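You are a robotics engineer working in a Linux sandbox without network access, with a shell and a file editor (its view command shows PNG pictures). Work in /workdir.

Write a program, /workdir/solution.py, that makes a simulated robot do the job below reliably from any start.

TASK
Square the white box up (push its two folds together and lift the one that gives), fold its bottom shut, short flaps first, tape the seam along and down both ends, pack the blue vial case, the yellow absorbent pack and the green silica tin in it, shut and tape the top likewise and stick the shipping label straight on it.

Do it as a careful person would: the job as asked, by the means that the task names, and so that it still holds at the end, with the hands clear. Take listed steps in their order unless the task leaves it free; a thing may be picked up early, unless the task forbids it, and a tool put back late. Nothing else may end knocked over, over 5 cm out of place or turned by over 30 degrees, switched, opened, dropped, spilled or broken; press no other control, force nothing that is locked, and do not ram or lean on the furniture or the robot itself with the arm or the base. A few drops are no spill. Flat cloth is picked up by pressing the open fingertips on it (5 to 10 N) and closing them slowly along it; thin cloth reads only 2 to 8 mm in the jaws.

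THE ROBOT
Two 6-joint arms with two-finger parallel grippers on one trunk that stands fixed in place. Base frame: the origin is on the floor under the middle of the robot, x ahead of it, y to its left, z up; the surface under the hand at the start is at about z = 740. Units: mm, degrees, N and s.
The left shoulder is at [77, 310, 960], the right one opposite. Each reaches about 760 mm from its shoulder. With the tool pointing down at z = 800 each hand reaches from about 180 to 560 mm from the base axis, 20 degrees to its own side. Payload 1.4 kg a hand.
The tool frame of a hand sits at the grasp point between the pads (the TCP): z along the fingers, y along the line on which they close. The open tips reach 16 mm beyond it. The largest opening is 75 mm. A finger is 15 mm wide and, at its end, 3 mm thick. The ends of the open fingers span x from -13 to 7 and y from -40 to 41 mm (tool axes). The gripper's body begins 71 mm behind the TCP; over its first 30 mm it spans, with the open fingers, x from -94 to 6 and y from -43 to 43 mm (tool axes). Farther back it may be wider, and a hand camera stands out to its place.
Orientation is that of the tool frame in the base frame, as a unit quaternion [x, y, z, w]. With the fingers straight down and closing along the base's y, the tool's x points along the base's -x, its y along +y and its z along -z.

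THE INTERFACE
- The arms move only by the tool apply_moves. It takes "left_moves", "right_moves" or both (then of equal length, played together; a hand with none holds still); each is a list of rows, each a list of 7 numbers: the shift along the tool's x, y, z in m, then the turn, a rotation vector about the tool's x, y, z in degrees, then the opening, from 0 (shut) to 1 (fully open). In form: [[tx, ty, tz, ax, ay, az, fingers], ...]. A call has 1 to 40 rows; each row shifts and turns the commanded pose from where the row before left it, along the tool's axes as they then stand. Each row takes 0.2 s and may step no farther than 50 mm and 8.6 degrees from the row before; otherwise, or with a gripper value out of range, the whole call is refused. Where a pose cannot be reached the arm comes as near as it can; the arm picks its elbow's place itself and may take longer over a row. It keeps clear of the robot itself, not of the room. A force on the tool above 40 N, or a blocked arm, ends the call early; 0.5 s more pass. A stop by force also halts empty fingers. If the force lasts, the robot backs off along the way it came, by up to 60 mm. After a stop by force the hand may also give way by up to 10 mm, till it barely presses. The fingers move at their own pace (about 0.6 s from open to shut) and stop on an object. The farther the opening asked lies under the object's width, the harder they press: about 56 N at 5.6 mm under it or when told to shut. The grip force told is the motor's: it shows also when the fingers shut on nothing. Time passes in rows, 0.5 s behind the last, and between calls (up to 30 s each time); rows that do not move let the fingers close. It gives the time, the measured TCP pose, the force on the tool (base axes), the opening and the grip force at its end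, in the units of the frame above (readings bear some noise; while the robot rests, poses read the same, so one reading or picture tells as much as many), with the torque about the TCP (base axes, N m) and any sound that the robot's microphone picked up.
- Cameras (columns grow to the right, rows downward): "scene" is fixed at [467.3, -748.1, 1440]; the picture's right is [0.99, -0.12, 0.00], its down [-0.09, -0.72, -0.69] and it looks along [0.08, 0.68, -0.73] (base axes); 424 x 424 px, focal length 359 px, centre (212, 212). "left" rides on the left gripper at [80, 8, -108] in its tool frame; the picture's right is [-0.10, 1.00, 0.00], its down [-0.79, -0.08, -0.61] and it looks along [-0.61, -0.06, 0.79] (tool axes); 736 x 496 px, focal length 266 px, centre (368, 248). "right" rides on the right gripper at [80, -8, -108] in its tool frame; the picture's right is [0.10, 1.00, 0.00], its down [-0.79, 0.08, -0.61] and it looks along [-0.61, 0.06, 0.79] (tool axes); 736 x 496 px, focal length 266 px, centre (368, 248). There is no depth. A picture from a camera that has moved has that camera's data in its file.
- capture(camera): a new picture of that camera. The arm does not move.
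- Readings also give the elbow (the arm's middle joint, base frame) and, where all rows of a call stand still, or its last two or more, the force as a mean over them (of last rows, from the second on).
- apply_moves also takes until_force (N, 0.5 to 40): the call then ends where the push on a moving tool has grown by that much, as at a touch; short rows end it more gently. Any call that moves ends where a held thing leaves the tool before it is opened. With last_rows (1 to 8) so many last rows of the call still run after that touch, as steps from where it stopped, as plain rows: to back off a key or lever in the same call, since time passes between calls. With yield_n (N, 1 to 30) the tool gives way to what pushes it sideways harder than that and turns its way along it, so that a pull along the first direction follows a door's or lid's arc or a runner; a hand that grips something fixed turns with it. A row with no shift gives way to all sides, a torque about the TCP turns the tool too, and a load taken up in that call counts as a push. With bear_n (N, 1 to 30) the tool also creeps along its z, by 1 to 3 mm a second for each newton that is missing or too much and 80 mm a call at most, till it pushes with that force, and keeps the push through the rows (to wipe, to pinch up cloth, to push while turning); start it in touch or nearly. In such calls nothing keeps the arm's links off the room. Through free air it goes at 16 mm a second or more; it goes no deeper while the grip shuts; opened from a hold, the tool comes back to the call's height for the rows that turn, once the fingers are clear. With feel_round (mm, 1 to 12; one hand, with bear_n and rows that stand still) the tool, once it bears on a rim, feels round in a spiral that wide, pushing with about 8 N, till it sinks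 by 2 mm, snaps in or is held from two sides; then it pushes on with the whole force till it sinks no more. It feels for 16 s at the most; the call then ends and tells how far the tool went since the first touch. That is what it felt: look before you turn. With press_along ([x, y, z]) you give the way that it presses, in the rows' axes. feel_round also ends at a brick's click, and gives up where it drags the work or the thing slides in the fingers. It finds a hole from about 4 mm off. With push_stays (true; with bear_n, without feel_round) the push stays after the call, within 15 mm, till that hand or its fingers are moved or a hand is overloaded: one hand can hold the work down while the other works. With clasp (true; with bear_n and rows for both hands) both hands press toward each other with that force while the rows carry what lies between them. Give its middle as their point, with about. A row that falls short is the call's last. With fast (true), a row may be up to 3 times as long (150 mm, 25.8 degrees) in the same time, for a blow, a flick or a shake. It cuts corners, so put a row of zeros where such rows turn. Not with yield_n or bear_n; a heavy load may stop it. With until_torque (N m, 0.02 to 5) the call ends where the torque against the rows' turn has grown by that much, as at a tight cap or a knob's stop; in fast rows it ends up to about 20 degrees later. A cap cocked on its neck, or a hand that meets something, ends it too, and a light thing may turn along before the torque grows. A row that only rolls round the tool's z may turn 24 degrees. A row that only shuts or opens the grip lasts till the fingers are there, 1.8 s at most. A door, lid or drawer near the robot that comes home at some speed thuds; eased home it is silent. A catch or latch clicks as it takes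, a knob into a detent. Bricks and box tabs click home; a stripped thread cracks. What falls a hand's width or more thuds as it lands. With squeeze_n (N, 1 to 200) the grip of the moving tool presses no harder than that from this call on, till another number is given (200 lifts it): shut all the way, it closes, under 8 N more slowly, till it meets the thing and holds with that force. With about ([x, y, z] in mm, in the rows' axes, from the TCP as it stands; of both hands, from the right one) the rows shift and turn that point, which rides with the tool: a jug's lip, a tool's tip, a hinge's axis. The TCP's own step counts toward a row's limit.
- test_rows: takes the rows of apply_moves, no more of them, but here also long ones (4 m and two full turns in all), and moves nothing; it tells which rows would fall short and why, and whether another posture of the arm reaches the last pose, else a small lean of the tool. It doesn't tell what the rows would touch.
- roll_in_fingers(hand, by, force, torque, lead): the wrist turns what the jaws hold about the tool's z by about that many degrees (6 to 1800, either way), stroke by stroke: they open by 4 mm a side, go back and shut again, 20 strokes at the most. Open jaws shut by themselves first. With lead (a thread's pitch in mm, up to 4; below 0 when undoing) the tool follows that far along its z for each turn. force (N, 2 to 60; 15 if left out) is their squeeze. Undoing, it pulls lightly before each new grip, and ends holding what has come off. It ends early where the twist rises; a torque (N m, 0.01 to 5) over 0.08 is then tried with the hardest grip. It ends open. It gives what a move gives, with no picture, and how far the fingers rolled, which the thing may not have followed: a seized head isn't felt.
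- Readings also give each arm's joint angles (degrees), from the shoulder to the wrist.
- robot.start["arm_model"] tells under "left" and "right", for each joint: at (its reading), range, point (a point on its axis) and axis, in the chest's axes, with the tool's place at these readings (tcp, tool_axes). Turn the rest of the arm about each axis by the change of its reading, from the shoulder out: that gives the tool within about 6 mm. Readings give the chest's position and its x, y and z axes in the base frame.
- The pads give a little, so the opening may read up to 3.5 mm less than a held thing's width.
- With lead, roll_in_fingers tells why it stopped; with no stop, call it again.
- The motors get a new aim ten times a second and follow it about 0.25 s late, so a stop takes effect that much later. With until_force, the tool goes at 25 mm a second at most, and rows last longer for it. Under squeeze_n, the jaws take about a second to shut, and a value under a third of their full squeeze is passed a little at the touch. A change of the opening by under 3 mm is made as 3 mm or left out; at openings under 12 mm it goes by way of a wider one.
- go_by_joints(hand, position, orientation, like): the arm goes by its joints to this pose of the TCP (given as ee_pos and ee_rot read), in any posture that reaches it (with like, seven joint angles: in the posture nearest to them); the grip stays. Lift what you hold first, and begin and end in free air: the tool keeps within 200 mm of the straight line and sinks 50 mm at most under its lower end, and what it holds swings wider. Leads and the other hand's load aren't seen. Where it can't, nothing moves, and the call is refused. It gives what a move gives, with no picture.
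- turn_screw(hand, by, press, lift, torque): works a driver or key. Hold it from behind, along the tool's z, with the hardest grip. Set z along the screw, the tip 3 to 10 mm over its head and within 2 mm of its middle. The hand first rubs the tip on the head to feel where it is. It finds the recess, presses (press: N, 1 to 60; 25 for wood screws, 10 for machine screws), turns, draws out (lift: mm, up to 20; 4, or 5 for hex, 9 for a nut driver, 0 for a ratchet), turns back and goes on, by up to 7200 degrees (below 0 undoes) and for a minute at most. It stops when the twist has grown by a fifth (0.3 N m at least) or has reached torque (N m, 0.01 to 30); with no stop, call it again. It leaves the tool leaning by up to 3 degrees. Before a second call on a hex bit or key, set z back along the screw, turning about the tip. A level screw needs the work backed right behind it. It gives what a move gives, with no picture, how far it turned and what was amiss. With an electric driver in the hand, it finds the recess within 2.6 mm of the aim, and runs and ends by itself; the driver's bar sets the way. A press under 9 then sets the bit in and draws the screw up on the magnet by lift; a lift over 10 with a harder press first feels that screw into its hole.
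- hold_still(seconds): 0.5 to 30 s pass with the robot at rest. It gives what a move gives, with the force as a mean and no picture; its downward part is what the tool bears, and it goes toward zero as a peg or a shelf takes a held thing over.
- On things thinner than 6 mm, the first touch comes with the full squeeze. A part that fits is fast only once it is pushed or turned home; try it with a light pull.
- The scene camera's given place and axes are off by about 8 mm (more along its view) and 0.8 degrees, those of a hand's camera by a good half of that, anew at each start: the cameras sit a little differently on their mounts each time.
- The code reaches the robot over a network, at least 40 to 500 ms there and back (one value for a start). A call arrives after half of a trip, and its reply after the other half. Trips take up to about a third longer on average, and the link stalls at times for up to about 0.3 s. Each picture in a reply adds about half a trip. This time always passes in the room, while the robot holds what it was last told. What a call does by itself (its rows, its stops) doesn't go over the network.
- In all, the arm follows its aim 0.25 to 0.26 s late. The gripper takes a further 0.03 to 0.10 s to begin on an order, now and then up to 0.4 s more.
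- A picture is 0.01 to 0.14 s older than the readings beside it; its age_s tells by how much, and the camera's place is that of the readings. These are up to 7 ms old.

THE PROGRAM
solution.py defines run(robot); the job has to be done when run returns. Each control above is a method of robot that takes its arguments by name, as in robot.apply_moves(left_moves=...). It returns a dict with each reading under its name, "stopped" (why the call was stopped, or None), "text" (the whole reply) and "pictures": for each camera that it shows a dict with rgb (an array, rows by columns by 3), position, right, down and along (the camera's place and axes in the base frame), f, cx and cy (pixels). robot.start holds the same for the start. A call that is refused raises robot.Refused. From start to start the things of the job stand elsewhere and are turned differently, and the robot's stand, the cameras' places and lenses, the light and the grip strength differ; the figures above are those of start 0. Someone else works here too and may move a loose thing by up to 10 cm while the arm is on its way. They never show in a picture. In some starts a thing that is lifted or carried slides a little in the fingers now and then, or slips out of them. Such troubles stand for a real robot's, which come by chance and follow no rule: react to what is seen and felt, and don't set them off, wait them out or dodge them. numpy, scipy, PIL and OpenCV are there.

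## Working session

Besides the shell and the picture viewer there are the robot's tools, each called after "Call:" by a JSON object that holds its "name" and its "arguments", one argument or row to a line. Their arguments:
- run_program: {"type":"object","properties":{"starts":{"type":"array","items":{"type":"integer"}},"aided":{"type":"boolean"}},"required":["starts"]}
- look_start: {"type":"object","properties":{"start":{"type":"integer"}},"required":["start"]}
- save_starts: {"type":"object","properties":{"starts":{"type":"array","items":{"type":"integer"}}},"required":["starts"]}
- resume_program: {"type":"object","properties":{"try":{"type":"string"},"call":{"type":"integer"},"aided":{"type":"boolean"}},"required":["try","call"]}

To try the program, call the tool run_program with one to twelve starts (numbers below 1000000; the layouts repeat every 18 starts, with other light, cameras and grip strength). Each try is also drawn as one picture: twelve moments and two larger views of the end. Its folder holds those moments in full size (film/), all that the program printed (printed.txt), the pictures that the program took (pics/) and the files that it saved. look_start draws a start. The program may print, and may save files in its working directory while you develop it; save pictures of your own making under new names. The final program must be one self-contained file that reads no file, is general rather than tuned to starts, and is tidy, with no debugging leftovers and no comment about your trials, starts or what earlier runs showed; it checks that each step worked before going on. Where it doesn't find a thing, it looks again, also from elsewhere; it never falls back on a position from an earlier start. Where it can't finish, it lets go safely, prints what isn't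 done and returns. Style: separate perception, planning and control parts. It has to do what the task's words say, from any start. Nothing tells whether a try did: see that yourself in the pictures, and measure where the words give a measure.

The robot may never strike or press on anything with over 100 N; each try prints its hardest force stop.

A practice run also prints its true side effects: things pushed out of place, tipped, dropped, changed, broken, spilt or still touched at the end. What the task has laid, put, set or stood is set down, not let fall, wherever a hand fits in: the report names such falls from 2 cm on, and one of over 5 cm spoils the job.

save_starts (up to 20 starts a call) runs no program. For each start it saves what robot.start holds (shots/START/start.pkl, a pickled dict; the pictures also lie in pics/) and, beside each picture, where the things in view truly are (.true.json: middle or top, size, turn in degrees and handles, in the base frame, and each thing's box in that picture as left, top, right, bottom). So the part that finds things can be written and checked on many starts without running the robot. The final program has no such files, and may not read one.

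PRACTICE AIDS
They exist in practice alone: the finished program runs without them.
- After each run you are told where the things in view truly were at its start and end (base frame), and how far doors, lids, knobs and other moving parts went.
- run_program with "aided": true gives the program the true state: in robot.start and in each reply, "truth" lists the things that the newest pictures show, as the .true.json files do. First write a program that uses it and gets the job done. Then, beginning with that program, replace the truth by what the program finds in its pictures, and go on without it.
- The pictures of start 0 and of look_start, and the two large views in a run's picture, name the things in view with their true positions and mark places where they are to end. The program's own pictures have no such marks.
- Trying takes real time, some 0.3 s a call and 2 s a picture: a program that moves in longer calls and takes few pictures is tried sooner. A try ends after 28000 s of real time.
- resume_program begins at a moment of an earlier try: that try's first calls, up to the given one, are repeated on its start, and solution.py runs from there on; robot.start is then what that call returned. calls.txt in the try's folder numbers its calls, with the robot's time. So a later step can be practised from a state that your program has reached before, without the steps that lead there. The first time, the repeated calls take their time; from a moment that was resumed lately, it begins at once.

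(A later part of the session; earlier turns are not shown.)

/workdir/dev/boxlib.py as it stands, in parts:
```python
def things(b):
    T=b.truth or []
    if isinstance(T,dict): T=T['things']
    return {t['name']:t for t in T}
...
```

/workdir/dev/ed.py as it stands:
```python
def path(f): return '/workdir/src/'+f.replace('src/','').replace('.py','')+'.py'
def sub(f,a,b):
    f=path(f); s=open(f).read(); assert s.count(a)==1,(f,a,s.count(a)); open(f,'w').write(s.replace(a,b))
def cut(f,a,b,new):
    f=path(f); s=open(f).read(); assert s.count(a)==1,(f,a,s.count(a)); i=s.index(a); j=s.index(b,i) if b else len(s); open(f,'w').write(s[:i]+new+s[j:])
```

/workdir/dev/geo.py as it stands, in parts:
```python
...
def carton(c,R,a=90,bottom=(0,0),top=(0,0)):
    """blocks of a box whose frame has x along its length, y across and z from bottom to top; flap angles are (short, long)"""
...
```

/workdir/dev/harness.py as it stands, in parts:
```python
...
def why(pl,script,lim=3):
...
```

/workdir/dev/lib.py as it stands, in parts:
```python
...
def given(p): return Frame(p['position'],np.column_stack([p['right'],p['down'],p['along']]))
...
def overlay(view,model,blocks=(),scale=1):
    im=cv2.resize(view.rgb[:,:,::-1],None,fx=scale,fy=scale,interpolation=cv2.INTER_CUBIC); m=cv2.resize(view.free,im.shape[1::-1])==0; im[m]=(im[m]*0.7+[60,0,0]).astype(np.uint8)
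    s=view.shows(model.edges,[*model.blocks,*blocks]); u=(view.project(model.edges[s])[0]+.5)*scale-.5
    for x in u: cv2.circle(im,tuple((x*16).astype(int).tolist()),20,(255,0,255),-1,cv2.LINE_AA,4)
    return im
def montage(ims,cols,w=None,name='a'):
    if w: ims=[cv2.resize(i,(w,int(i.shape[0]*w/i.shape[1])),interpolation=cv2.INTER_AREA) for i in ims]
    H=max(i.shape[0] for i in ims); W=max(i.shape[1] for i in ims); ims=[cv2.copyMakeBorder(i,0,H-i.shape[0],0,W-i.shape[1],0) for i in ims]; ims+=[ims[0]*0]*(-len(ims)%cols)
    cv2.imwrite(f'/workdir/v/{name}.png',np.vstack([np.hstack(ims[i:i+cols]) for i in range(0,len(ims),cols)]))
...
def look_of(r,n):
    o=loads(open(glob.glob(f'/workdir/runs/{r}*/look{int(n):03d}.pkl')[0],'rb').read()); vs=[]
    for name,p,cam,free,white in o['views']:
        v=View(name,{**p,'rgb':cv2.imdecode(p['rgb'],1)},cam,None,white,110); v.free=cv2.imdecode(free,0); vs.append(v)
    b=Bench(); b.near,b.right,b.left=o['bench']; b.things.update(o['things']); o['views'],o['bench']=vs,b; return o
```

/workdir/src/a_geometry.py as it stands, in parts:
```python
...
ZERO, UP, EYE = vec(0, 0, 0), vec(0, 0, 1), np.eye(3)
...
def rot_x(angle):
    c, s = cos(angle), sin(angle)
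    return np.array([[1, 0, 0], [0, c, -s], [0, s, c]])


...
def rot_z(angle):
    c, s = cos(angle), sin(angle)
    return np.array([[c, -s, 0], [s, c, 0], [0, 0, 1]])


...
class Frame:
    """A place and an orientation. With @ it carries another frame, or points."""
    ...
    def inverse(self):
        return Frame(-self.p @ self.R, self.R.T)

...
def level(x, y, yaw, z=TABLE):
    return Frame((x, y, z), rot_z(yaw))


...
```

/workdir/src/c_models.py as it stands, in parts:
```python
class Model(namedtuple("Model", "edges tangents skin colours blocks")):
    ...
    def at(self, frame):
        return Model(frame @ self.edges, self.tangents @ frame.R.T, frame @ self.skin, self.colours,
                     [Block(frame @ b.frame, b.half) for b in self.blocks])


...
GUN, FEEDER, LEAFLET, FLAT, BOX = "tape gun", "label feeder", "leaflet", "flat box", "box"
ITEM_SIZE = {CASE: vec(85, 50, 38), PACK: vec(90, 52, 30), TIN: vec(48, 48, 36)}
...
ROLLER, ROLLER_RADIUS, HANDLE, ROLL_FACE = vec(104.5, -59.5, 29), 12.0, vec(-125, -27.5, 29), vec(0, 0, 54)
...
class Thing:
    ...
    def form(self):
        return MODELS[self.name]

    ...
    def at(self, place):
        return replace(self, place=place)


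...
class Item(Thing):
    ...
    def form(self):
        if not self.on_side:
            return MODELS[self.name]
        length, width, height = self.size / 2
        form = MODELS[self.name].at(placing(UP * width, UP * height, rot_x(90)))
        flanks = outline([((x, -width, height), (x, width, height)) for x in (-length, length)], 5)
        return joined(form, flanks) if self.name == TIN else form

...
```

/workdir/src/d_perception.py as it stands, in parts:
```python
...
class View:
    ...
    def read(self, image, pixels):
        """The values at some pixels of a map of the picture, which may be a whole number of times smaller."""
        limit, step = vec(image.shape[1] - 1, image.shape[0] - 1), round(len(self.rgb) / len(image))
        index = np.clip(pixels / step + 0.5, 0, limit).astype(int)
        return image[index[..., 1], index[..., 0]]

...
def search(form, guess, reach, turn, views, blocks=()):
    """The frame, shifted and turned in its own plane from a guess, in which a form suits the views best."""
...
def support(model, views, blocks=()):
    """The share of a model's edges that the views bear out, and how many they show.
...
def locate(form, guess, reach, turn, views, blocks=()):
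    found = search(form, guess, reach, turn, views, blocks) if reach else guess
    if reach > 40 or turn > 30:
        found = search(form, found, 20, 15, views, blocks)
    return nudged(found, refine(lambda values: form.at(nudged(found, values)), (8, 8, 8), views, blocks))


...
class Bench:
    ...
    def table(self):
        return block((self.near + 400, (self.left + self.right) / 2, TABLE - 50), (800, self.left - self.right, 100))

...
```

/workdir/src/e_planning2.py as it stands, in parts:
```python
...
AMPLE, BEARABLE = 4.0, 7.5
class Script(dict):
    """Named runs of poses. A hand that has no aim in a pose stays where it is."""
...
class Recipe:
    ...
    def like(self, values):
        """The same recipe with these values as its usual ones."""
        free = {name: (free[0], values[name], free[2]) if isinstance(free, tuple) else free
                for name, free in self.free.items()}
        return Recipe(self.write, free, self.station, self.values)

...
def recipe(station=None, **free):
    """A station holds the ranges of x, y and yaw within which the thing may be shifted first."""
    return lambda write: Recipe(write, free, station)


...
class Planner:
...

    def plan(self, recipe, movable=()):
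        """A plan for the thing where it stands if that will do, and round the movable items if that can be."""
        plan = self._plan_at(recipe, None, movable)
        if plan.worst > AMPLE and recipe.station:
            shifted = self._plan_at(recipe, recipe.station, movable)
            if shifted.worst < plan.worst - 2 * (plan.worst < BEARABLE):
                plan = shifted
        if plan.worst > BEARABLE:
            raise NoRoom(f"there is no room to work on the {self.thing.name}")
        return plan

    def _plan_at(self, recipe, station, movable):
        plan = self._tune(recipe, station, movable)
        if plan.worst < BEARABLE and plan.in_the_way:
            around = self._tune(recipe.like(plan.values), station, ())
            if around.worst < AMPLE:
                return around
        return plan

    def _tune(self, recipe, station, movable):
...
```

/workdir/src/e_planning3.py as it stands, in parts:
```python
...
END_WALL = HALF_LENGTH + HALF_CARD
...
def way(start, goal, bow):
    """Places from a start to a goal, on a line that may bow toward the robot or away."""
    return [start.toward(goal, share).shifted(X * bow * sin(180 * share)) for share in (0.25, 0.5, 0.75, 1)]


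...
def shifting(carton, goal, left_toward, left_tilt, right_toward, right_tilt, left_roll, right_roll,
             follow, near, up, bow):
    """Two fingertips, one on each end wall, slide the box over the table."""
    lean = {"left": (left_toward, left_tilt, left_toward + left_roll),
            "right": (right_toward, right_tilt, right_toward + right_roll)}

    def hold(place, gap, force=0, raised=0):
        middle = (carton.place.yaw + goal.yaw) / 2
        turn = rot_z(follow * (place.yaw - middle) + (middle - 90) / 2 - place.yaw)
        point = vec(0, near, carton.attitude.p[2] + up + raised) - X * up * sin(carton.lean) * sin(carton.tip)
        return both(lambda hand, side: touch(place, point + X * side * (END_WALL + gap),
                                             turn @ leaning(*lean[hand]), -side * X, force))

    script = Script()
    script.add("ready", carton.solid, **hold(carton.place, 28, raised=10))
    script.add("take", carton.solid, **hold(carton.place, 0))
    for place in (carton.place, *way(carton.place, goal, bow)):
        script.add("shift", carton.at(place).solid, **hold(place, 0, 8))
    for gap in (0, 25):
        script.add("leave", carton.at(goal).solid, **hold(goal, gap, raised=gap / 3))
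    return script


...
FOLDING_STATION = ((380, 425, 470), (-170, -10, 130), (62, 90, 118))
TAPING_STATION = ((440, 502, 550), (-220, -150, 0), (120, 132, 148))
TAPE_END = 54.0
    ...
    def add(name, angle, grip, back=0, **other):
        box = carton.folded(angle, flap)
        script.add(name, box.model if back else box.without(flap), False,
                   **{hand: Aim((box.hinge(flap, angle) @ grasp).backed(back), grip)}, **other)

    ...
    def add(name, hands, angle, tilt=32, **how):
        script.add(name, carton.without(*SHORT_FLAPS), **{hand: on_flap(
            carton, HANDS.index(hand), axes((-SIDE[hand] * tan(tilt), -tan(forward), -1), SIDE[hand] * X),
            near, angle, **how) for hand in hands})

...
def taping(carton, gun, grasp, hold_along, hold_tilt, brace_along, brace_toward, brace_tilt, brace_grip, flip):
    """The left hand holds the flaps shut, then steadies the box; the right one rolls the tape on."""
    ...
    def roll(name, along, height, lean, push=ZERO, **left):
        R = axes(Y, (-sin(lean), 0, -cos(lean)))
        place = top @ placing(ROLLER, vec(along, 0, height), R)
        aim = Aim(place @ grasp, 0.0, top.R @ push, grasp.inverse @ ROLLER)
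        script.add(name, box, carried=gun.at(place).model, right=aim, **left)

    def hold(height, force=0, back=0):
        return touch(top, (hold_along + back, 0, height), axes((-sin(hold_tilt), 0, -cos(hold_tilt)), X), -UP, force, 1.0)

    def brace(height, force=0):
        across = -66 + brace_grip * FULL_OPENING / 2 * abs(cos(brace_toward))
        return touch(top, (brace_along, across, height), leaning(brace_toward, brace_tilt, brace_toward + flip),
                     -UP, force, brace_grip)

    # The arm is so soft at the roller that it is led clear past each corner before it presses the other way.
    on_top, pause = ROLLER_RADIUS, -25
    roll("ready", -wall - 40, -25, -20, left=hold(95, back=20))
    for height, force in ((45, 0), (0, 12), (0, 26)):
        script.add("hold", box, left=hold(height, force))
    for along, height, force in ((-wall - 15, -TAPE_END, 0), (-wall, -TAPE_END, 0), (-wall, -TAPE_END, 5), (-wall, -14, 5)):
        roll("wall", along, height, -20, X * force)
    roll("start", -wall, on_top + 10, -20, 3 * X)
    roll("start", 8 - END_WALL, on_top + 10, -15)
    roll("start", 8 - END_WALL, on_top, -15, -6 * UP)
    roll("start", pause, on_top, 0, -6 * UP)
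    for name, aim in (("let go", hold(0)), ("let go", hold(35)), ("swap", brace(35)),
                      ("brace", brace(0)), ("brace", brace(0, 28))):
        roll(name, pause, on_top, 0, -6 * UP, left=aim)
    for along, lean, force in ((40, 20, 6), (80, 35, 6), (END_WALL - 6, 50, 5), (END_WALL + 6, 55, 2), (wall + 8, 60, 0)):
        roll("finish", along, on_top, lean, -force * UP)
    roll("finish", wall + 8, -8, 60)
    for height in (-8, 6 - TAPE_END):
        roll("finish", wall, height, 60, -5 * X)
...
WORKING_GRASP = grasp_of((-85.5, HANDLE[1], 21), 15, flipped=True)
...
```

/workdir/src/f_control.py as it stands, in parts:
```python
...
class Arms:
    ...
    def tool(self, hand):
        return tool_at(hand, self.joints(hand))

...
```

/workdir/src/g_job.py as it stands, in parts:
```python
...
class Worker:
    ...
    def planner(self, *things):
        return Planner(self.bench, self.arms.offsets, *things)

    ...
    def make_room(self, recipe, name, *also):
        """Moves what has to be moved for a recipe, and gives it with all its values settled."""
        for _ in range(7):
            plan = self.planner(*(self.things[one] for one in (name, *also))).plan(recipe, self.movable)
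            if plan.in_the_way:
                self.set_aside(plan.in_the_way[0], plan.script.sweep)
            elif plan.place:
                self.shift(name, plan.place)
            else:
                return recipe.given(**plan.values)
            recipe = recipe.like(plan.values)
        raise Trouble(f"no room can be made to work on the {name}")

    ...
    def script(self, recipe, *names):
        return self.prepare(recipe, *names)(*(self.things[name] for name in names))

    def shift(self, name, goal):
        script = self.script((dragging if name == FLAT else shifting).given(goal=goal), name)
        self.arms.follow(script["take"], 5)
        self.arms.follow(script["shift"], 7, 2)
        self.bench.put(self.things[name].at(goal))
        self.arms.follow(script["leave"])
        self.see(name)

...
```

```bash
cd /workdir && awk '$1>=340 && $1<=347' runs/096_start16*/moves.txt | cut -c1-250; grep -n "shifting" -B1 -A2 runs/096_start8*/log.txt | grep -v "shifting" | cut -c1-110 | sed -n 1,60p; sed -n 1,200p src/f_control.py
```

```text
341 prepare 1r | l at [349 -106 878] off [0.2 -0.7 -3.2] 0d ask [0 0 0] push [-3 2 5] F [2 -1 -1] w 0.0 | r at [546 -333 879] off [1. 1.8 2.8] 0d ask [0 0 0] push [0 1 -2] F [-4 1 -2] w 0.0
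342 shift 6r | l at [374 -133 876] off [1.9 1.2 1.8] 1d ask [0 0 0] push [0 -1 -1] F [-3 5 0] w 0.0 | r at [526 -303 876] off [1.1 2.7 0.7] 0d ask [0 0 0] push [0 -1 1] F [5 -4 0] w 0.0
343 shift 7r | l at [387 -132 876] off [2. 0.2 2.3] 1d ask [5 -6 0] push [6 -6 -1] F [-5 8 0] w 0.0 | r at [531 -308 876] off [-6. 8.4 3.5] 2d ask [-5 6 0] push [-3 5 -1] F [-2 -2 0] w 0.0
344 shift 8r | l at [371 -112 884] off [0.3 2. -2.9] 1d ask [0 0 0] push [-1 1 3] F [2 -3 0] w 0.0 | r at [547 -328 884] off [0.6 3.5 2.6] 0d ask [0 0 0] push [-1 0 0] F [-5 2 -2] w 0.0
11- standing_up ->(547,-29,89) w2.4 6s  
13-  [63] box (515,-37,81) tip90 lean8 [0,0,0,0] T (512,-48,80) z818 tip90 wall81  1s
14-  [70] box (548,-29,89) tip90 lean8 [0,0,0,0] T (546,-42,88) z818 tip90 wall81  1s
--
34- taping ->(457,-220,130) w3.2 13s  arms@finish21=3
36-  [135] box (392,-17,90) tip0 lean2 [90,90,0,0] T (391,-26,88) z866 tip180 wall87 rb95 lb94 1s
37-  [142] t pack NOT FOUND, guess (457,442,-23) T (465,427,-24) z755 1s
--
39- taping ->(458,-220,129) w2.4 5s  
41-  [146] t pack NOT FOUND, guess (457,442,-23) T (465,427,-24) z755 1s
42-  [146] box (459,-216,127) tip0 lean2 [90,90,0,0] T (454,-226,126) z866 tip180 wall87 rb86 lb85 0s
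--
73- laying_down ->(481,-47,85) w3.8 11s  marg1@turn8=4 xtures/0@then13=3
75-  [228] t pack NOT FOUND, guess (454,430,-44) T (465,427,-24) z755 1s
76-  [228] box (460,-212,128) tip180 lean0 [0,0,0,0] T (456,-223,127) z866 tip180 wall89 bb90 rb90 lb90 fb90 1
--
83- standing_up ->(546,-32,89) w1.5 4s  
85-  [250] box (443,64,97) tip90 lean0 [0,0,0,0] T (444,50,96) z818 tip90 wall89 bb90 rb90 fb90 1s
86-  [257] box (549,-34,89) tip90 lean0 [0,0,0,0] T (547,-44,88) z818 tip90 wall89  1s
--
100- packing ->(389,114,125) w1.1 4s  
102-  [302] box (406,-15,92) tip0 lean0 [0,0,0,0] T (404,-24,91) z792 tip0 wall89 bb90 rb90 lb90 1s
103-  [309] box (392,115,125) tip0 lean0 [0,0,0,0] T (396,108,125) z792 tip0 wall89 rb90 lb90 1s
--
127- packing ->(420,-0,90) w1.2 1s  
129-  [387] box (392,118,124) tip0 lean0 [0,0,0,0] T (394,106,125) z792 tip0 wall89 bb90 rb90 fb90 1s
130-  [394] box (438,2,93) tip0 lean0 [0,0,0,0] T (436,-8,93) z792 tip0 wall89 bb90 rb90 lb90 fb90 1s
--
149- taping ->(495,-186,133) w3.6 5s  xtures/0@finish24=4
151-  [451] box (441,3,93) tip0 lean0 [90,90,0,0] T (440,-9,93) z792 tip0 wall89 bb90 rb90 lb90 fb90 rt88 lt85
152-  [458] box (497,-179,128) tip0 lean0 [90,90,0,0] T (495,-188,128) z792 tip0 wall89 bb90 rb90 fb90 rt88 lt
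153- taping ->(493,-187,133) w3.6 4s  xtures/0@finish24=4
155-  [462] box (498,-178,128) tip0 lean0 [90,90,0,0] T (495,-188,128) z792 tip0 wall89 bb90 fb90 rt88 lt85 1s
156-  [469] box (509,-185,123) tip0 lean0 [90,90,0,0] T (494,-190,127) z792 tip0 wall89 bb90 fb90 rt88 lt85 1s
157- taping ->(493,-187,133) w3.6 5s  xtures/0@finish24=4
159-  [473] box (498,-180,128) tip0 lean0 [90,90,0,0] T (494,-190,127) z792 tip0 wall89 bb90 fb90 rt88 lt85 1s
160-  [480] box (505,-182,124) tip0 lean0 [90,90,0,0] T (494,-190,127) z792 tip0 wall89 bb90 fb90 rt88 lt85 1s
161- taping ->(493,-187,133) w3.6 5s  xtures/0@finish24=4
163-  [484] box (498,-180,127) tip0 lean0 [90,90,0,0] T (494,-190,127) z792 tip0 wall89 bb90 fb90 rt88 lt85 1s
164-  [491] box (501,-180,127) tip0 lean0 [90,90,0,0] T (494,-188,128) z792 tip0 wall89 bb90 fb90 rt88 lt85 1s
165- taping ->(493,-187,133) w3.6 4s  xtures/0@finish24=4
167-  [495] box (498,-179,128) tip0 lean0 [90,90,0,0] T (494,-188,128) z792 tip0 wall89 bb90 fb90 rt88 lt85 1s
168-  [502] box (495,-186,134) tip0 lean0 [90,90,0,0] T (494,-188,127) z792 tip0 wall89 bb90 fb90 rt88 lt85 1s
169- taping ->(493,-187,133) w3.6 4s  xtures/0@finish24=4
171-  [506] box (498,-180,127) tip0 lean0 [90,90,0,0] T (494,-188,127) z792 tip0 wall89 bb90 rb90 fb90 rt88 lt
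172-  [513] box (500,-182,127) tip0 lean0 [90,90,0,0] T (496,-191,128) z792 tip0 wall89 bb90 rb90 fb90 rt88 lt
173- taping ->(493,-187,133) w3.6 4s  xtures/0@finish24=4
175-  [517] box (498,-180,129) tip0 lean0 [90,90,0,0] T (496,-191,128) z792 tip0 wall89 bb90 rb90 lb90 fb90 rt
176-  [524] box (496,-179,128) tip0 lean0 [90,90,0,0] T (494,-188,127) z792 tip0 wall89 bb90 rb90 lb90 fb90 rt
--
180- taping ->(495,-186,133) w3.6 5s  xtures/0@finish24=4
182-  [538] box (498,-177,127) tip0 lean0 [90,90,0,0] T (494,-188,127) z792 tip0 wall89 bb90 lb90 fb90 rt88 lt
183-  [545] box (497,-178,128) tip0 lean0 [90,90,0,0] T (494,-188,128) z792 tip0 wall89 bb90 fb90 rt88 lt85 1s
184- taping ->(493,-187,133) w3.6 4s  xtures/0@finish24=4
186-  [549] box (498,-178,128) tip0 lean0 [90,90,0,0] T (494,-188,128) z792 tip0 wall89 bb90 fb90 rt88 lt85 1s
187-  [556] box (497,-180,128) tip0 lean0 [90,90,0,0] T (494,-190,128) z792 tip0 wall89 bb90 fb90 rt87 lt85 1s
188- taping ->(493,-187,133) w3.6 4s  xtures/0@finish24=4
190-  [560] box (498,-179,127) tip0 lean0 [90,90,0,0] T (494,-190,128) z792 tip0 wall89 bb90 fb90 rt87 lt85 1s
191-  [567] box (497,-180,128) tip0 lean0 [90,90,0,0] T (494,-189,127) z792 tip0 wall89 bb90 fb90 rt87 lt85 1s
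192- taping ->(493,-187,133) w3.6 4s  xtures/0@finish24=4


# ======================================================================================
# Control
# ======================================================================================

# What a hand carries: the thing as it lay, and the tool's frame in that of the thing.
Load = namedtuple("Load", "thing grasp")


class Arms:
    """Moves both arms by true poses of their tools, allowing for their soft, offset joints."""

    def __init__(self, robot):
        self.robot, self.reply = robot, robot.start
        self.offsets = {hand: np.zeros(6) for hand in HANDS}
        self.load, self.heard = dict.fromkeys(HANDS), ""
        self.aim = {hand: Aim(self.tool(hand), 1.0) for hand in HANDS}
        self.told = {hand: tool_at(hand, self.readings(hand)) for hand in HANDS}

    # --- readings ---

    def readings(self, hand):
        j, side = self.reply[hand + "_joint angles"], -SIDE[hand]
        return vec(side * j[0], j[1], j[3], j[4], side * (j[5] - 90), side * j[6])

    def joints(self, hand):
        return self.readings(hand) + self.offsets[hand]

    def tool(self, hand):
        return tool_at(hand, self.joints(hand))

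    def width(self, hand):
        return self.reply[hand + "_grip_width"]

    def pushing(self, hand, at=FINGERTIP):
        """The force that the hand exerts, judged by how far its joints give."""
        give = np.radians(joints_at(hand, self.told[hand]) - self.readings(hand))
        trust = 1 / vec(1.2, 1.2, 1.2, 0.1, 0.1, 0.08)
        levers = jacobian(hand, self.joints(hand), self.tool(hand) @ at).T
        return np.linalg.lstsq(levers * trust[:, None], JOINT_STIFFNESS * give * trust, rcond=None)[0]

    def shape(self, hand, q=None, grip=None):
        q = self.joints(hand) if q is None else q
        shape = arm_shape(hand, q, self.width(hand) / FULL_OPENING if grip is None else grip)
        if self.load[hand]:
            thing, grasp = self.load[hand]
            shape = balls(shape, carried(tool_at(hand, q) @ grasp.inverse, bulk(thing.form)))
        return shape

    def recalibrate(self, offsets):
        self.offsets = offsets
        for hand in HANDS:
            q = joints_at(hand, self.told[hand]) + offsets[hand]
            self.aim[hand] = Aim(tool_at(hand, q), self.aim[hand].grip)

    def anchor(self, hand):
        """Makes the robot's own idea of the commanded pose the same as the one kept here."""
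        told = self.told[hand]
        self._call(self.robot.go_by_joints, hand=hand, position=told.p.tolist(),
                   orientation=Rotation.from_matrix(told.R).as_quat().tolist(),
                   like=list(self.reply[hand + "_joint angles"]))

    def relax(self, *hands):
        """Makes the hands aim for where they are."""
        for hand in hands:
            self.aim[hand] = Aim(self.tool(hand), self.aim[hand].grip)
            self.told[hand] = tool_at(hand, self.readings(hand))
            with suppress(Trouble):
                self.anchor(hand)

    # --- moves ---

    def move(self, step=30.0, turn=6.0, squeeze=None, **ways):
        """Leads each named hand straight through its aims, in step with the other one."""
        ways = {hand: [as_aim(aim) for aim in (way if isinstance(way, list) else [way])]
                for hand, way in ways.items()}
        tracks = {hand: [self.aim[hand]] for hand in ways}
        for k in range(max(map(len, ways.values()))):
            legs = {hand: (tracks[hand][-1], way[min(k, len(way) - 1)]) for hand, way in ways.items()}
            count = max(rows_needed(a, b, step, turn) for a, b in legs.values())
            for hand, (a, b) in legs.items():
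                tracks[hand] += [between(a, b, (i + 1) / count) for i in range(count)]
        self._play({hand: track[1:] for hand, track in tracks.items()}, {"squeeze_n": squeeze} if squeeze else {})

    def follow(self, poses, step=6.0, turn=3.0, squeeze=None):
        """Goes through the poses of a script."""
        ways = {hand: [self.aim[hand]] for hand in HANDS if any(hand in pose.aims for pose in poses)}
        for pose, (hand, way) in product(poses, ways.items()):
            way.append(pose.aims.get(hand, way[-1]))
        self.move(step, turn, squeeze, **{hand: way[1:] for hand, way in ways.items()})

    def grip(self, squeeze=200, **grips):
        self.move(squeeze=squeeze, **{hand: [self.aim[hand]._replace(grip=grip)] * 2
                                      for hand, grip in grips.items()})

    def withdraw(self, hand):
        """Lets go of whatever is in the fingers, and draws the hand back as far as its joints allow."""
        self.grip(**{hand: min(self.width(hand) + 14, FULL_OPENING) / FULL_OPENING})
        tool = self.aim[hand].tool
        for away in (tool.backed(80), tool.backed(40).raised(40), tool.raised(50), tool.backed(30)):
            if joint_margin(joints_at(hand, away)) > 3:
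                self.move(8, **{hand: away})
                return

    def travel(self, blocks, **goals):
        """Takes each named hand to its aim through free air."""
        goals = {hand: as_aim(goal) for hand, goal in goals.items()}
        goals = {hand: between(self.aim[hand], goal, 1.0) for hand, goal in goals.items()}
        routes = self._routes(blocks, goals)
        for stage in [routes] if self._fit_together(routes, goals) else [[r] for r in routes]:
            count = max(len(way) for _, way in stage)
            self.move(step=45, turn=7.5, **{
                hand: [Aim(tool_at(hand, way[min(k, len(way) - 1)]), goals[hand].grip)
                       for k in range(count)] for hand, way in stage})

    def _routes(self, blocks, goals):
        """The ways of the hands, in an order in which they can be gone one after the other."""
        failure = None
        for order in (list(goals), list(goals)[::-1])[:len(goals)]:
            at, routes = {hand: joints_at(hand, self.aim[hand].tool) for hand in HANDS}, []
            try:
                for hand in order:
                    goal, other = joints_at(hand, goals[hand].tool), OTHER[hand]
                    if joint_margin(goal) < 0:
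                        raise Trouble(f"the {hand} hand cannot reach its goal")
                    grip = goals[hand].grip
                    route = Route(hand, self.offsets[hand], partial(self.shape, hand, grip=grip), blocks,
                                  guarded(other, at[other], self.shape(other, at[other])), at[hand], goal)
                    if route.ends[1][1] < -3:
                        raise Trouble(f"the {hand} hand has no room at its goal")
                    way = route.find()
                    routes.append((hand, np.vstack([joint_line(a, b, 6) for a, b in zip(way, way[1:])])))
                    at[hand] = goal
                return routes
            except Trouble as trouble:
                failure = trouble
        raise failure

    def _fit_together(self, routes, goals):
        if len(routes) < 2:
            return True
        apart = []
        for k in range(max(len(way) for _, way in routes)):
            at = {hand: way[min(k, len(way) - 1)] for hand, way in routes}
            apart.append(gap_between(*(guarded(hand, q, self.shape(hand, q, goals[hand].grip)) for hand, q in at.items())))
        return min(apart) >= min(2 * TRAVEL_GAP, apart[0], apart[-1])

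    def _command(self, hand, aim):
        """The pose to tell the robot for an aim."""
        burden = 0.0
        if self.load[hand]:
            thing, grasp = self.load[hand]
            burden = jacobian(hand, joints_at(hand, aim.tool), (aim.tool @ grasp.inverse).p)[2] * thing.holding.weight
        q = told_joints(hand, aim, self.offsets[hand], burden)
        if joint_margin(q) < 0:
            raise Trouble(f"the {hand} hand cannot reach {aim.tool.p.round()}")
        return tool_at(hand, q)

    def _play(self, tracks, options):
        commands = {hand: [self.told[hand]] + [self._command(hand, aim) for aim in track]
                    for hand, track in tracks.items()}
        count, self.heard = len(next(iter(tracks.values()))), ""
        for first in range(0, count, 40):
            part = range(first, min(first + 40, count))
            rows = {hand + "_moves": [row(*commands[hand][k:k + 2], tracks[hand][k].grip) for k in part]
                    for hand in tracks}
            self._call(self.robot.apply_moves, **rows, **options)
            for hand in tracks:
                self.aim[hand], self.told[hand] = tracks[hand][part[-1]], commands[hand][part[-1] + 1]
            self.heard += str(self.reply.get("heard") or "")
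            stopped = self.reply["stopped"]
            if stopped or "out of reach" in self.reply["text"]:
                self.relax(*tracks)
                raise Trouble(f"a move was stopped: {stopped}" if stopped else "an arm fell short of its aim")

    def _call(self, control, **arguments):
        try:
            self.reply = control(**arguments)
        except self.robot.Refused as refusal:
            raise Trouble(f"the robot refused a move: {refusal}") from refusal


def as_aim(goal):
    return goal if isinstance(goal, Aim) else Aim(goal)


def rows_needed(a, b, step, turn):
    distance, angle = a.tool.apart(b.tool)
    return int(max(1, np.ceil(max(distance / step, angle / turn, np.linalg.norm(b.push - a.push) / 3))))


def between(a, b, share):
    return Aim(a.tool.toward(b.tool, share), a.grip if b.grip is None else b.grip,
               a.push + (b.push - a.push) * share, a.at + (b.at - a.at) * share)


def row(before, after, grip):
    change = before.inverse @ after
    return [*(change.p / 1000).tolist(), *turn_of(change.R).tolist(), float(grip)]
```

```bash
cd /workdir && cat > dev/shifts.py <<'E'
import re,glob,sys,numpy as np
np.set_printoptions(precision=0,suppress=True)
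rows=[]
for f in sorted(sum((glob.glob(f'runs/{a}*/log.txt') for a in sys.argv[1:]),[])):
    L=open(f).read().split('\n')
    for i,l in enumerate(L):
        m=re.match(r' (\w+) ->\((-?\d+),(-?\d+),(-?\d+)\)',l)
        if m and L[i+1].startswith(' shifting'):
            g=np.array(m.groups()[1:],float); B=[re.search(r'box \((-?\d+),(-?\d+),(-?\d+)\) tip(\d+).* T \((-?\d+),(-?\d+),(-?\d+)\)',x) for x in L[i+2:i+6]]; B=[np.array(b.groups(),float) for b in B if b][:2]
            if len(B)==2:
                ask=g-B[0][:3]; got=B[1][4:]-B[0][4:]; got[2]=(got[2]+90)%180-90; rows.append((m[1],B[0][3],ask,got,B[1][:3]-B[1][4:]-(B[0][:3]-B[0][4:]),f[5:16]))
for n in sorted(set(r[0] for r in rows)):
    R=[r for r in rows if r[0]==n]; print(n,len(R))
    for lo,hi in ((-99,-15),(-15,-6),(-6,-2),(-2,2),(2,6),(6,15),(15,99)):
        S=[r for r in R if lo<=r[2][2]<hi]
        if S:
            e=np.array([r[3]-r[2] for r in S]); u=np.array([r[2][:2]/max(np.linalg.norm(r[2][:2]),1) for r in S])
            print('  ',lo,hi,len(S),'yaw err',e[:,2].mean().round(1),e[:,2].std().round(1),'along',(e[:,:2]*u).sum(1).mean().round(1),'rms',np.sqrt((e[:,:2]**2).sum(1).mean()).round(1),'see err',np.sqrt((np.array([r[4] for r in S])**2).mean(0)))
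E
python dev/shifts.py 09 08
```

```text
bending 1
   -6 -2 1 yaw err -1.0 0.0 along 1.8 rms 5.4 see err [3. 3. 1.]
folding_short 6
   -99 -15 5 yaw err 2.2 1.5 along -5.7 rms 9.7 see err [2. 2. 1.]
   -15 -6 1 yaw err 1.0 0.0 along 1.1 rms 3.0 see err [1. 2. 1.]
laying_down 14
   -99 -15 14 yaw err 2.1 1.8 along 1.2 rms 7.5 see err [4. 2. 1.]
packing 25
   -99 -15 9 yaw err -0.1 2.3 along -4.0 rms 8.6 see err [4. 4. 1.]
   -2 2 1 yaw err 1.0 0.0 along -0.1 rms 1.4 see err [2. 1. 1.]
   2 6 1 yaw err -1.0 0.0 along -0.4 rms 1.4 see err [2. 2. 0.]
   15 99 14 yaw err -2.6 3.2 along -0.7 rms 8.9 see err [5. 2. 2.]
returning_gun 2
   -15 -6 2 yaw err 0.5 0.5 along 5.1 rms 7.1 see err [1. 3. 1.]
standing_up 30
   -99 -15 1 yaw err 1.0 0.0 along -1.1 rms 7.6 see err [3. 5. 1.]
   -15 -6 4 yaw err -0.2 0.4 along -2.3 rms 6.3 see err [3. 4. 0.]
   -6 -2 4 yaw err -0.5 0.9 along 0.9 rms 3.9 see err [2. 2. 0.]
   -2 2 13 yaw err 0.2 0.9 along 2.3 rms 3.6 see err [1. 3. 1.]
   6 15 5 yaw err 0.0 0.6 along -1.8 rms 10.0 see err [1. 1. 0.]
   15 99 3 yaw err 0.0 0.0 along -1.5 rms 5.2 see err [2. 1. 1.]
taping 139
   -15 -6 1 yaw err 1.0 0.0 along -8.2 rms 8.2 see err [2. 1. 1.]
   -6 -2 22 yaw err 0.2 5.2 along -8.4 rms 9.7 see err [2. 4. 2.]
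   -2 2 19 yaw err -0.4 1.7 along -3.9 rms 5.6 see err [1. 1. 1.]
   2 6 46 yaw err -3.1 2.1 along -4.6 rms 7.9 see err [2. 2. 2.]
   6 15 21 yaw err -3.6 3.2 along -7.4 rms 9.7 see err [2. 1. 1.]
   15 99 30 yaw err -3.0 1.7 along -6.0 rms 9.1 see err [4. 3. 1.]
```

```bash
cd /workdir && export OMP_NUM_THREADS=1; cat > dev/t.py <<'E'
from ed import *
sub('src/e_planning3.py','roll("ready", -wall - 40, -25, -20, left=hold(95, back=20))','roll("ready", -wall - 40, -25, -8, left=hold(95, back=20))')
E
PYTHONPATH=dev python dev/t.py; cat > dev/win.py <<'E'
import sys; sys.path.insert(0,'dev')
from lib import *
r,n=sys.argv[1],int(sys.argv[2])
o=look_of(r,n); J=o['job']; b=J.box; g=J.things[GUN]
for k in ITEM_SIZE: J.things.pop(k,None)
rec=taping.given(grasp=WORKING_GRASP)
for y in eval(sys.argv[4]):
  for x in eval(sys.argv[3]):
    row=[]
    for yaw in (122,126,130,134,138,142):
        bb=b.at(level(x,y,yaw)); pl=J.planner(bb,g); p=pl._tune(rec,None,J.movable); w=why(pl,p.script,p.worst-.01)
        row.append(f'{p.worst:4.1f}{"f" if p.values["flip"] else " "}{w[:4]+w.split("@")[-1][:2] if p.worst>5 else "":6}')
    print(x,y,' '.join(row),flush=True)
E
python dev/win.py 096_start8 502 "(480,495,510,525)" "(-220,-190,-160,-130)" > v/w1.txt & python dev/win.py 096_start16 227 "(445,460,475,490)" "(-250,-220,-190,-160)" > v/w2.txt; wait; cat v/w1.txt; echo; cat v/w2.txt
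```

```text
480 -220 18.4farmsfi  6.6 armsfi  3.6         3.6         9.3 margst 24.5 margst
495 -220 21.2farmsfi 13.2fheldfi  4.2         3.6        18.3 margst 33.7 margst
510 -220 22.5farmsfi 14.9farmsfi  4.4        12.8 margst 27.5 margst 43.3 margst
525 -220 27.1farmsfi 17.2farmsfi 15.7fmargsw 22.1 margst 37.1 margst 53.2 margst
480 -190 18.9farmsfi  7.4 heldfi  5.4 xturfi  3.6         4.9        13.2 margst
495 -190 22.0farmsfi 13.3farmsfi  3.6         3.6         7.7 margst 22.6 margst
510 -190 26.3farmsfi 21.2farmsfi  5.6 armsfi  3.6        17.4 margst 32.3 margst
525 -190 27.0farmsfi 19.2farmsfi 11.9fmargbr 12.6 margst 27.1 margst 42.4 margst
480 -160 19.2farmsfi  9.5 armsle  8.9 xturfi 10.4 xturfi  4.9         8.1 xturfi
495 -160 24.0fheldfi 14.8farmsfi  4.6         5.8 xturfi  3.6        13.6 margst
510 -160 25.8farmsfi 17.9farmsfi  6.9 armsfi  3.6         9.0 margst 23.5 margst
525 -160 29.6farmsfi 20.5farmsfi  9.0 armsfi  4.4        19.0 margst 33.7 margst
480 -130 20.2farmsle 12.4farmsfi  8.2 xturfi 13.6 xturfi 14.7 xturfi  8.1 xturfi
495 -130 21.9farmsfi 15.5farmsfi  8.6 armsle  7.5 xturfi 10.2 xturfi  6.1 margst
510 -130 25.1farmsfi 18.8farmsfi  9.2 armsle  4.8         5.0        16.6 margst
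525 -130 32.0farmsfi 22.2farmsfi 14.3farmsfi  4.1        12.5 margst 26.9 margst

445 -250 41.7fmargre  9.9 margre 10.7 margre 15.0 margst 29.8 margst 45.9 margst
460 -250 23.1fmargre 15.3 margre 15.8 margre 22.3 margst 37.3 margst 53.7 margst
475 -250 28.3fmargre 53.6fmargre 21.3 margre 29.9 margst 45.3 margst 62.0 margst
490 -250 33.4fmargre 27.0fmargre 60.2fmargre 38.0 margst 53.7 margst 70.6 margst
445 -220 13.7farmsfi  8.1 xturfi  7.2 xturfi 11.6 xturfi 15.8 margst 30.6 margst
460 -220 14.9farmsfi  7.6 armsfi  2.5         9.6 margst 23.7 margst 38.8 margst
475 -220 21.7fmargre 24.1fmargre  5.7 margre 17.6 margst 32.0 margst 47.4 margst
490 -220 22.9fmargre 44.1fmargre 12.1 margst 25.9 margst 40.6 margst 56.4 margst
445 -190 15.3farmsfi 17.2 xturfi 12.7 xturfi 13.3 xturfi 17.2 xturfi 18.1 margst
460 -190 17.4farmsfi 11.5 xturfi 10.4 xturfi  6.8 xturfi 12.5 margst 26.6 margst
475 -190 19.4farmsfi 12.7farmsfi  6.8 xturfi  6.9 margst 21.0 margst 35.5 margst
490 -190 22.2farmsfi 14.1farmsfi  6.8 armsfi 15.9 margst 29.8 margst 44.6 margst
445 -160 18.9farmsfi 17.1 xturfi 22.9 xturfi 15.9 xturfi 18.5 xturfi 21.8 xturfi
460 -160 21.5farmsfi 11.3farmsfi 16.9 xturfi 14.8 xturfi 11.8 xturfi 16.9 margst
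475 -160 22.8farmsfi 15.1farmsfi 10.9 xturfi 11.7 xturfi 12.1 margst 25.9 margst
490 -160 23.9farmsfi 16.9farmsfi  9.2 armsfi  7.4 xturfi 21.0 margst 35.2 margst
```

```bash
cd /workdir && export OMP_NUM_THREADS=1; cat > dev/t.py <<'E'
from ed import *
sub('src/e_planning3.py','''        roll("wall", along, height, -20, X * force)
    roll("start", -wall, on_top + 10, -20, 3 * X)
    roll("start", 8 - END_WALL, on_top + 10, -15)
    roll("start", 8 - END_WALL, on_top, -15, -6 * UP)
''','''        roll("wall", along, height, -12, X * force)
    roll("start", -wall, on_top + 10, -8, 3 * X)
    roll("start", 8 - END_WALL, on_top + 10, -8)
    roll("start", 8 - END_WALL, on_top, -8, -6 * UP)
''')
sub('src/e_planning3.py','roll("ready", -wall - 40, -25, -8,','roll("ready", -wall - 40, -25, -4,')
sub('dev/win.py','(122,126,130,134,138,142)','(126,130,134,138,142,146,150)')
sub('dev/win.py','w[:4]+w.split("@")[-1][:2] if p.worst>5 else "":6','w[:5]+w.split("@")[1][:2] if p.worst>5 else "":7')
E
PYTHONPATH=dev python dev/t.py; python dev/win.py 096_start8 502 "(480,500,520,540)" "(-220,-190,-160,-130,-100)" > v/w1.txt & python dev/win.py 096_start16 227 "(460,480,500,520)" "(-220,-190,-160,-130,-100)" > v/w2.txt; wait; cat v/w1.txt; echo; cat v/w2.txt
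```

```text
480 -220 18.4farmsfi  6.6 armsfi  3.6         3.6         4.9         8.1 xturfi
500 -220 22.6farmsfi 21.3fmargre  4.8         3.6         3.6         5.8 margfi
520 -220 24.4farmsfi 17.9fmargsw 13.9fmargsw  3.5         3.7        16.9 margwa
540 -220 25.5farmsfi 21.5farmsfi 22.4fmargbr  6.6 margho 15.9 margwa 30.3 margwa
480 -190 18.9farmsfi  7.4 heldfi  5.4 xturfi  3.6         4.9         8.1 xturfi
500 -190 23.6farmsfi 15.0farmsfi  4.2         3.6         3.6         3.6       
520 -190 27.0farmsfi 19.6farmsfi  7.1 armsfi  3.5         3.6         7.5 margwa
540 -190 29.2farmsfi 23.2farmsfi 15.0fmargsw  5.1 armsfi  7.0 margwa 21.4 margwa
480 -160 19.2farmsfi  9.5 armsle  8.9 xturfi 10.4 xturfi  4.9         8.1 xturfi
500 -160 23.7farmsfi 15.8farmsfi  5.2 armsfi  4.1         3.6         3.6       
520 -160 28.8farmsfi 20.4farmsfi  9.7 heldfi  3.8         3.6         3.6       
540 -160 34.0farmsfi 25.5farmsfi 19.2farmsfi  6.2 armsfi  2.5        14.2 margwa
480 -130 20.2farmsle 12.4farmsfi  8.2 xturfi 13.6 xturfi 14.7 xturfi  8.1 xturfi
500 -130 29.4fheldfi 16.6farmsfi  8.8 armsle  5.5 xturfi  8.5 xturfi  3.6       
520 -130 32.3fheldfi 21.0farmsfi  9.5 armsle  6.8 heldfi  3.6         3.6       
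540 -130 34.7farmsfi 26.1farmsfi 17.3farmsfi  6.4 armsfi  2.5         8.4 margwa
480 -100 21.4 armsle 16.3 armsle 10.8 armsle 13.0 xturfi 17.6 xturfi 18.2 xturfi
500 -100 35.0fheldfi 17.4 armsle 10.2fheldfi  8.1 armsle  9.5 xturfi 12.2 xturfi
520 -100 36.1farmsfi 28.1fheldfi 14.5farmsfi  7.6 armsle  3.6         4.9       
540 -100 36.2farmsfi 25.3farmsfi 18.8farmsfi  8.7 armsle  2.5         3.9       

460 -220 14.9farmsfi  7.6 armsfi  2.5         3.9         3.1         6.7 margst
480 -220 22.1fmargre 39.7fmargre  7.8 margre  8.7 margre 10.6 margre 17.8 margst
500 -220 24.8fmargre 18.9fmargre 48.2fmargre 16.5 margre 17.9 margre 29.1 margst
520 -220 27.2fmargre 31.4fmargre 25.1fmargre 24.6 margre 27.9 margst 41.0 margst
460 -190 17.4farmsfi 11.5 xturfi 10.4 xturfi  6.8 xturfi  9.6 xturfi  7.8 xturfi
480 -190 20.2farmsfi 13.2farmsfi  5.6 armsfi  0.1         1.1         8.7 margst
500 -190 23.8farmsfi 16.2farmsfi  8.0 armsfi  2.8         8.0 margst 20.4 margst
520 -190 28.5farmsfi 22.5fmargre 42.2fmargre 10.3 margre 19.9 margst 32.5 margst
460 -160 21.5farmsfi 11.3farmsfi 16.9 xturfi 14.8 xturfi 11.8 xturfi 14.2 xturfi
480 -160 22.9farmsfi 15.8farmsfi  8.9 xturfi 10.4 xturfi  2.9         4.3       
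500 -160 25.8farmsfi 18.2farmsfi 10.3 armsfi  4.1         2.4        13.5 margst
520 -160 29.7farmsfi 21.7farmsfi 13.3farmsfi  7.4 armsfi 13.6 margst 25.7 margst
460 -130 26.3fheldfi 13.7fheldfi 16.4 xturfi 21.6 xturfi 18.2 xturfi 15.9 xturfi
480 -130 26.9farmsfi 19.8farmsfi 10.3 armsfi 13.6 xturfi 14.7 xturfi  6.7 xturfi
500 -130 30.0fheldfi 21.7farmsfi 13.5farmsfi  7.5 heldfi  8.5 xturfi  8.0 margst
520 -130 31.7farmsfi 23.6farmsfi 16.4farmsfi  9.6 armsfi  8.6 margst 20.6 margst
460 -100 23.7farmsfi 17.1farmsfi 15.9fxturfi 21.1 xturfi 25.6 xturfi 20.5 xturfi
480 -100 31.3farmsfi 20.9farmsfi 13.4fheldfi 13.0 xturfi 17.6 xturfi 18.2 xturfi
500 -100 38.9fheldfi 26.4farmsfi 14.9farmsfi  8.7 armsfi  9.5 xturfi 12.2 xturfi
520 -100 35.7farmsfi 28.4farmsfi 20.9farmsfi 11.4farmsfi  6.6 heldfi 17.0 margstTraceback (most recent call last):
  File "/workdir/dev/t.py", line 12, in <module>
    sub('dev/win.py','(122,126,130,134,138,142)','(126,130,134,138,142,146,150)')
    ~~~^^^^^^^^^^^^^^^^^^^^^^^^^^^^^^^^^^^^^^^^^^^^^^^^^^^^^^^^^^^^^^^^^^^^^^^^^^
  File "/workdir/dev/ed.py", line 3, in sub
    f=path(f); s=open(f).read(); assert s.count(a)==1,(f,a,s.count(a)); open(f,'w').write(s.replace(a,b))
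                 ~~~~^^^
FileNotFoundError: [Errno 2] No such file or directory: '/workdir/src/dev/win.py'
```

```bash
cd /workdir && export OMP_NUM_THREADS=1; sed -i 's/(122,126,130,134,138,142)/(128,132,136,140,144,148)/; s/w\[:4\]+w.split("@")\[-1\]\[:2\] if p.worst>5 else "":6/w[:5]+w.split("@")[1][:2] if p.worst>5 else "":7/' dev/win.py; cat > dev/t.py <<'E'
from ed import *
sub('src/e_planning3.py','''    roll("start", -wall, on_top + 10, -8, 3 * X)
    roll("start", 8 - END_WALL, on_top + 10, -8)
    roll("start", 8 - END_WALL, on_top, -8, -6 * UP)
''','''    roll("start", -wall, on_top + 10, -3, 3 * X)
    roll("start", 8 - END_WALL, on_top + 10, -3)
    roll("start", 8 - END_WALL, on_top, -3, -6 * UP)
''')
sub('src/e_planning3.py','roll("ready", -wall - 40, -25, -4,','roll("ready", -wall - 40, -25, -2,')
sub('src/e_planning3.py','roll("wall", along, height, -12, X * force)','roll("wall", along, height, -10, X * force)')
sub('src/e_planning3.py','TAPING_STATION = ((440, 502, 550), (-220, -150, 0), (120, 132, 148))','TAPING_STATION = ((450, 500, 545), (-220, -180, -120), (128, 139, 148))')
E
PYTHONPATH=dev python dev/t.py; python dev/win.py 096_start8 502 "(490,510,530)" "(-200,-180,-160)" > v/w1.txt & python dev/win.py 096_start16 227 "(470,485,500,515)" "(-200,-180,-160)" > v/w2.txt; wait; cat v/w1.txt; echo; cat v/w2.txt
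```

```text
490 -200  5.6 arms@fi  3.6          3.6          3.6          6.6 xturefi 10.3 marg1fi
510 -200 11.7fmarg1le  3.8          3.6          3.6          4.4         18.9 marg1wa
530 -200 19.3farms@fi  4.9          3.2          3.7         18.0 marg1wa 32.6 marg1wa
490 -180  6.2 arms@fi  3.8          3.6          3.6          6.6 xturefi  8.9 xturefi
510 -180 13.3farms@fi  3.6          3.6          3.6          3.7         13.1 marg1wa
530 -180 17.1farms@fi  5.6 arms@fi  3.2          3.6         12.7 marg1wa 26.8 marg1wa
490 -160  8.4 held@fi  7.2 xturefi  5.4 xturefi  3.6          6.6 xturefi  8.9 xturefi
510 -160 13.8farms@fi  6.5 held@fi  3.6          3.6          3.6          7.8 marg1wa
530 -160 17.7farms@fi  7.6 held@fi  3.1          3.6          7.9 marg1wa 22.0 marg1wa

470 -200  7.7 arms@fi  2.1          2.5          2.9          2.4         16.7 marg1wa
485 -200  8.8 arms@fi  3.7          3.0          2.5         12.0 marg1wa 25.6 marg1wa
500 -200 38.2fmarg2re  6.2 marg2re  6.9 marg2re  8.7 marg2re 20.9 marg1wa 34.9 marg1wa
515 -200 13.4fmarg2re 12.8 marg2re 13.2 marg2re 16.9 marg1wa 30.2 marg1wa 44.6 marg1wa
470 -180 10.2 xturefi  8.9 xturefi  4.4          6.5 xturefi  4.3         10.4 marg1wa
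485 -180 10.1 arms@fi  5.2 xturefi  2.3          1.1          5.8 marg1wa 19.5 marg1wa
500 -180 12.4farms@fi  5.5 arms@fi  0.2          1.7         15.4 marg1wa 28.8 marg1wa
515 -180 15.2farms@fi  7.2 arms@fi  3.1         11.8 marg1wa 24.8 marg1wa 38.6 marg1wa
470 -160 10.0 xturefi 14.5 xturefi  8.9 xturefi  7.8 xturefi  9.6 xturefi  4.4        
485 -160 12.3farms@fi  9.1 xturefi  6.5 xturefi  1.3          2.2         14.3 marg1wa
500 -160 14.9farms@fi  7.9 held@fi  2.9          0.3         10.7 marg1wa 23.7 marg1wa
515 -160 16.5farms@fi  8.9 arms@fi  3.7          7.1 marg1wa 20.1 marg1wa 33.5 marg1wa
```

```bash
cd /workdir && export OMP_NUM_THREADS=1; cat > dev/t.py <<'E'
from ed import *
sub('src/e_planning3.py','((450, 500, 545), (-220, -180, -120), (128, 139, 148))','((460, 497, 535), (-215, -178, -140), (130, 138, 146))')
sub('src/e_planning3.py','''    """Two fingertips, one on each end wall, slide the box over the table."""
''','''    """Two fingertips, one on each end wall, slide the box over the table. They go a little far, as it trails."""
''')
sub('src/e_planning3.py','''    script = Script()
    script.add("ready", carton.solid, **hold(carton.place, 28, raised=10))
''','''    script, ahead = Script(), goal.p - carton.place.p
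    beyond = Frame(goal.p + 5 * ahead / (np.linalg.norm(ahead) + 3),
                   goal.R @ rot_z(2.5 * np.tanh((goal.yaw - carton.place.yaw) / 3) * (carton.tip != 90)))
    script.add("ready", carton.solid, **hold(carton.place, 28, raised=10))
''')
sub('src/e_planning3.py','''*way(carton.place, goal, bow)):
        script.add("shift", carton.at(place).solid''','''*way(carton.place, beyond, bow)):
        script.add("shift", carton.at(place).solid''')
sub('src/e_planning3.py','''    for gap in (0, 25):
        script.add("leave", carton.at(goal).solid, **hold(goal, gap, raised=gap / 3))
''','''    script.add("leave", **hold(beyond, 0))
    script.add("leave", carton.at(goal).solid, **hold(goal, 28, raised=10))
''')
sub('src/e_planning2.py','''    def plan(self, recipe, movable=()):
        """A plan for the thing where it stands if that will do, and round the movable items if that can be."""
        plan = self._plan_at(recipe, None, movable)
        if plan.worst > AMPLE and recipe.station:''','''    def plan(self, recipe, movable=(), content_with=AMPLE):
        """A plan for the thing where it stands if that will do, and round the movable items if that can be."""
        plan = self._plan_at(recipe, None, movable)
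        if plan.worst > content_with and recipe.station:''')
sub('src/e_planning2.py','''        free = {name: (free[0], values[name], free[2]) if isinstance(free, tuple) else free
                for name, free in self.free.items()}''','''        free = {name: (free[0], values[name], free[2]) if isinstance(free, tuple)
                else sorted(free, key=lambda choice: choice != values[name]) for name, free in self.free.items()}''')
sub('src/g_job.py','''        for _ in range(7):
            plan = self.planner(*(self.things[one] for one in (name, *also))).plan(recipe, self.movable)
''','''        content_with = AMPLE
        for _ in range(7):
            plan = self.planner(*(self.things[one] for one in (name, *also))).plan(recipe, self.movable, content_with)
''')
sub('src/g_job.py','''                self.shift(name, plan.place)
''','''                self.shift(name, plan.place)
                content_with = BEARABLE - 1
''')
E
PYTHONPATH=dev python dev/t.py; cat > dev/t.py <<'E'
import sys; sys.path.insert(0,'dev')
from lib import *
import re
ims=[]
for f in sorted(glob.glob('runs/09[4-6]*/log.txt')):
    r=f.split('/')[1]
    for n,val in re.findall(r'\[(\d+)\] slide_in_jaws (\S+)',open(f).read()):
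        o=look_of(r,n); v=o['views'][0]; v.nearest=30; g,gr=o['load']['right']; tool=o['tools']['right']; held=tool@gr.inverse
        jaws=tool@Frame(ZERO,rot_x(90)); form=g.form.at(held).at(jaws.inverse); found=locate(form,jaws,30,12,[v]); p=held@ROLL_FACE
        s=support(form.at(found),[v]); print(r,n,val[:4],f'{s[0]:.2f}',s[1],f'{np.linalg.norm(found@jaws.inverse@p-p):.1f}')
        if val=='None' or len(ims)<1: im=overlay(v,form.at(found)); cv2.putText(im,f'{r} {n}',(5,25),0,0.9,(0,255,255),2); ims.append(im)
montage(ims[:6],3,600)
E
python dev/t.py
```

```text
096_start10 260 5.28 0.82 53 5.6
096_start10 345 1.84 0.66 52 1.7
096_start10 618 None 0.41 61 31.8
096_start10 643 None 0.41 64 36.8
096_start10 668 2.47 0.71 53 2.5
096_start11 232 2.28 0.71 53 3.6
096_start11 522 2.86 0.62 52 2.9
096_start12 214 5.83 0.83 53 5.6
096_start12 536 None 0.69 53 5.1
096_start12 583 None 0.50 63 29.7
096_start12 630 4.46 0.56 62 31.0
096_start13 210 None 0.56 52 6.9
096_start13 235 None 0.47 55 7.0
096_start13 260 1.84 0.74 52 2.2
096_start13 538 None 0.47 53 3.8
096_start13 585 0.97 0.87 53 1.0
096_start14 229 0.34 0.84 53 0.3
096_start14 502 5.70 0.79 53 4.4
096_start15 227 5.12 0.68 54 2.5
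096_start15 484 2.93 0.79 54 2.9
096_start16 213 2.25 0.81 51 2.2
096_start16 240 1.44 0.83 52 1.5
096_start16 267 3.72 0.73 52 0.8
096_start8 192 5.72 0.75 55 3.7
096_start8 770 7.58 0.68 59 7.8
```

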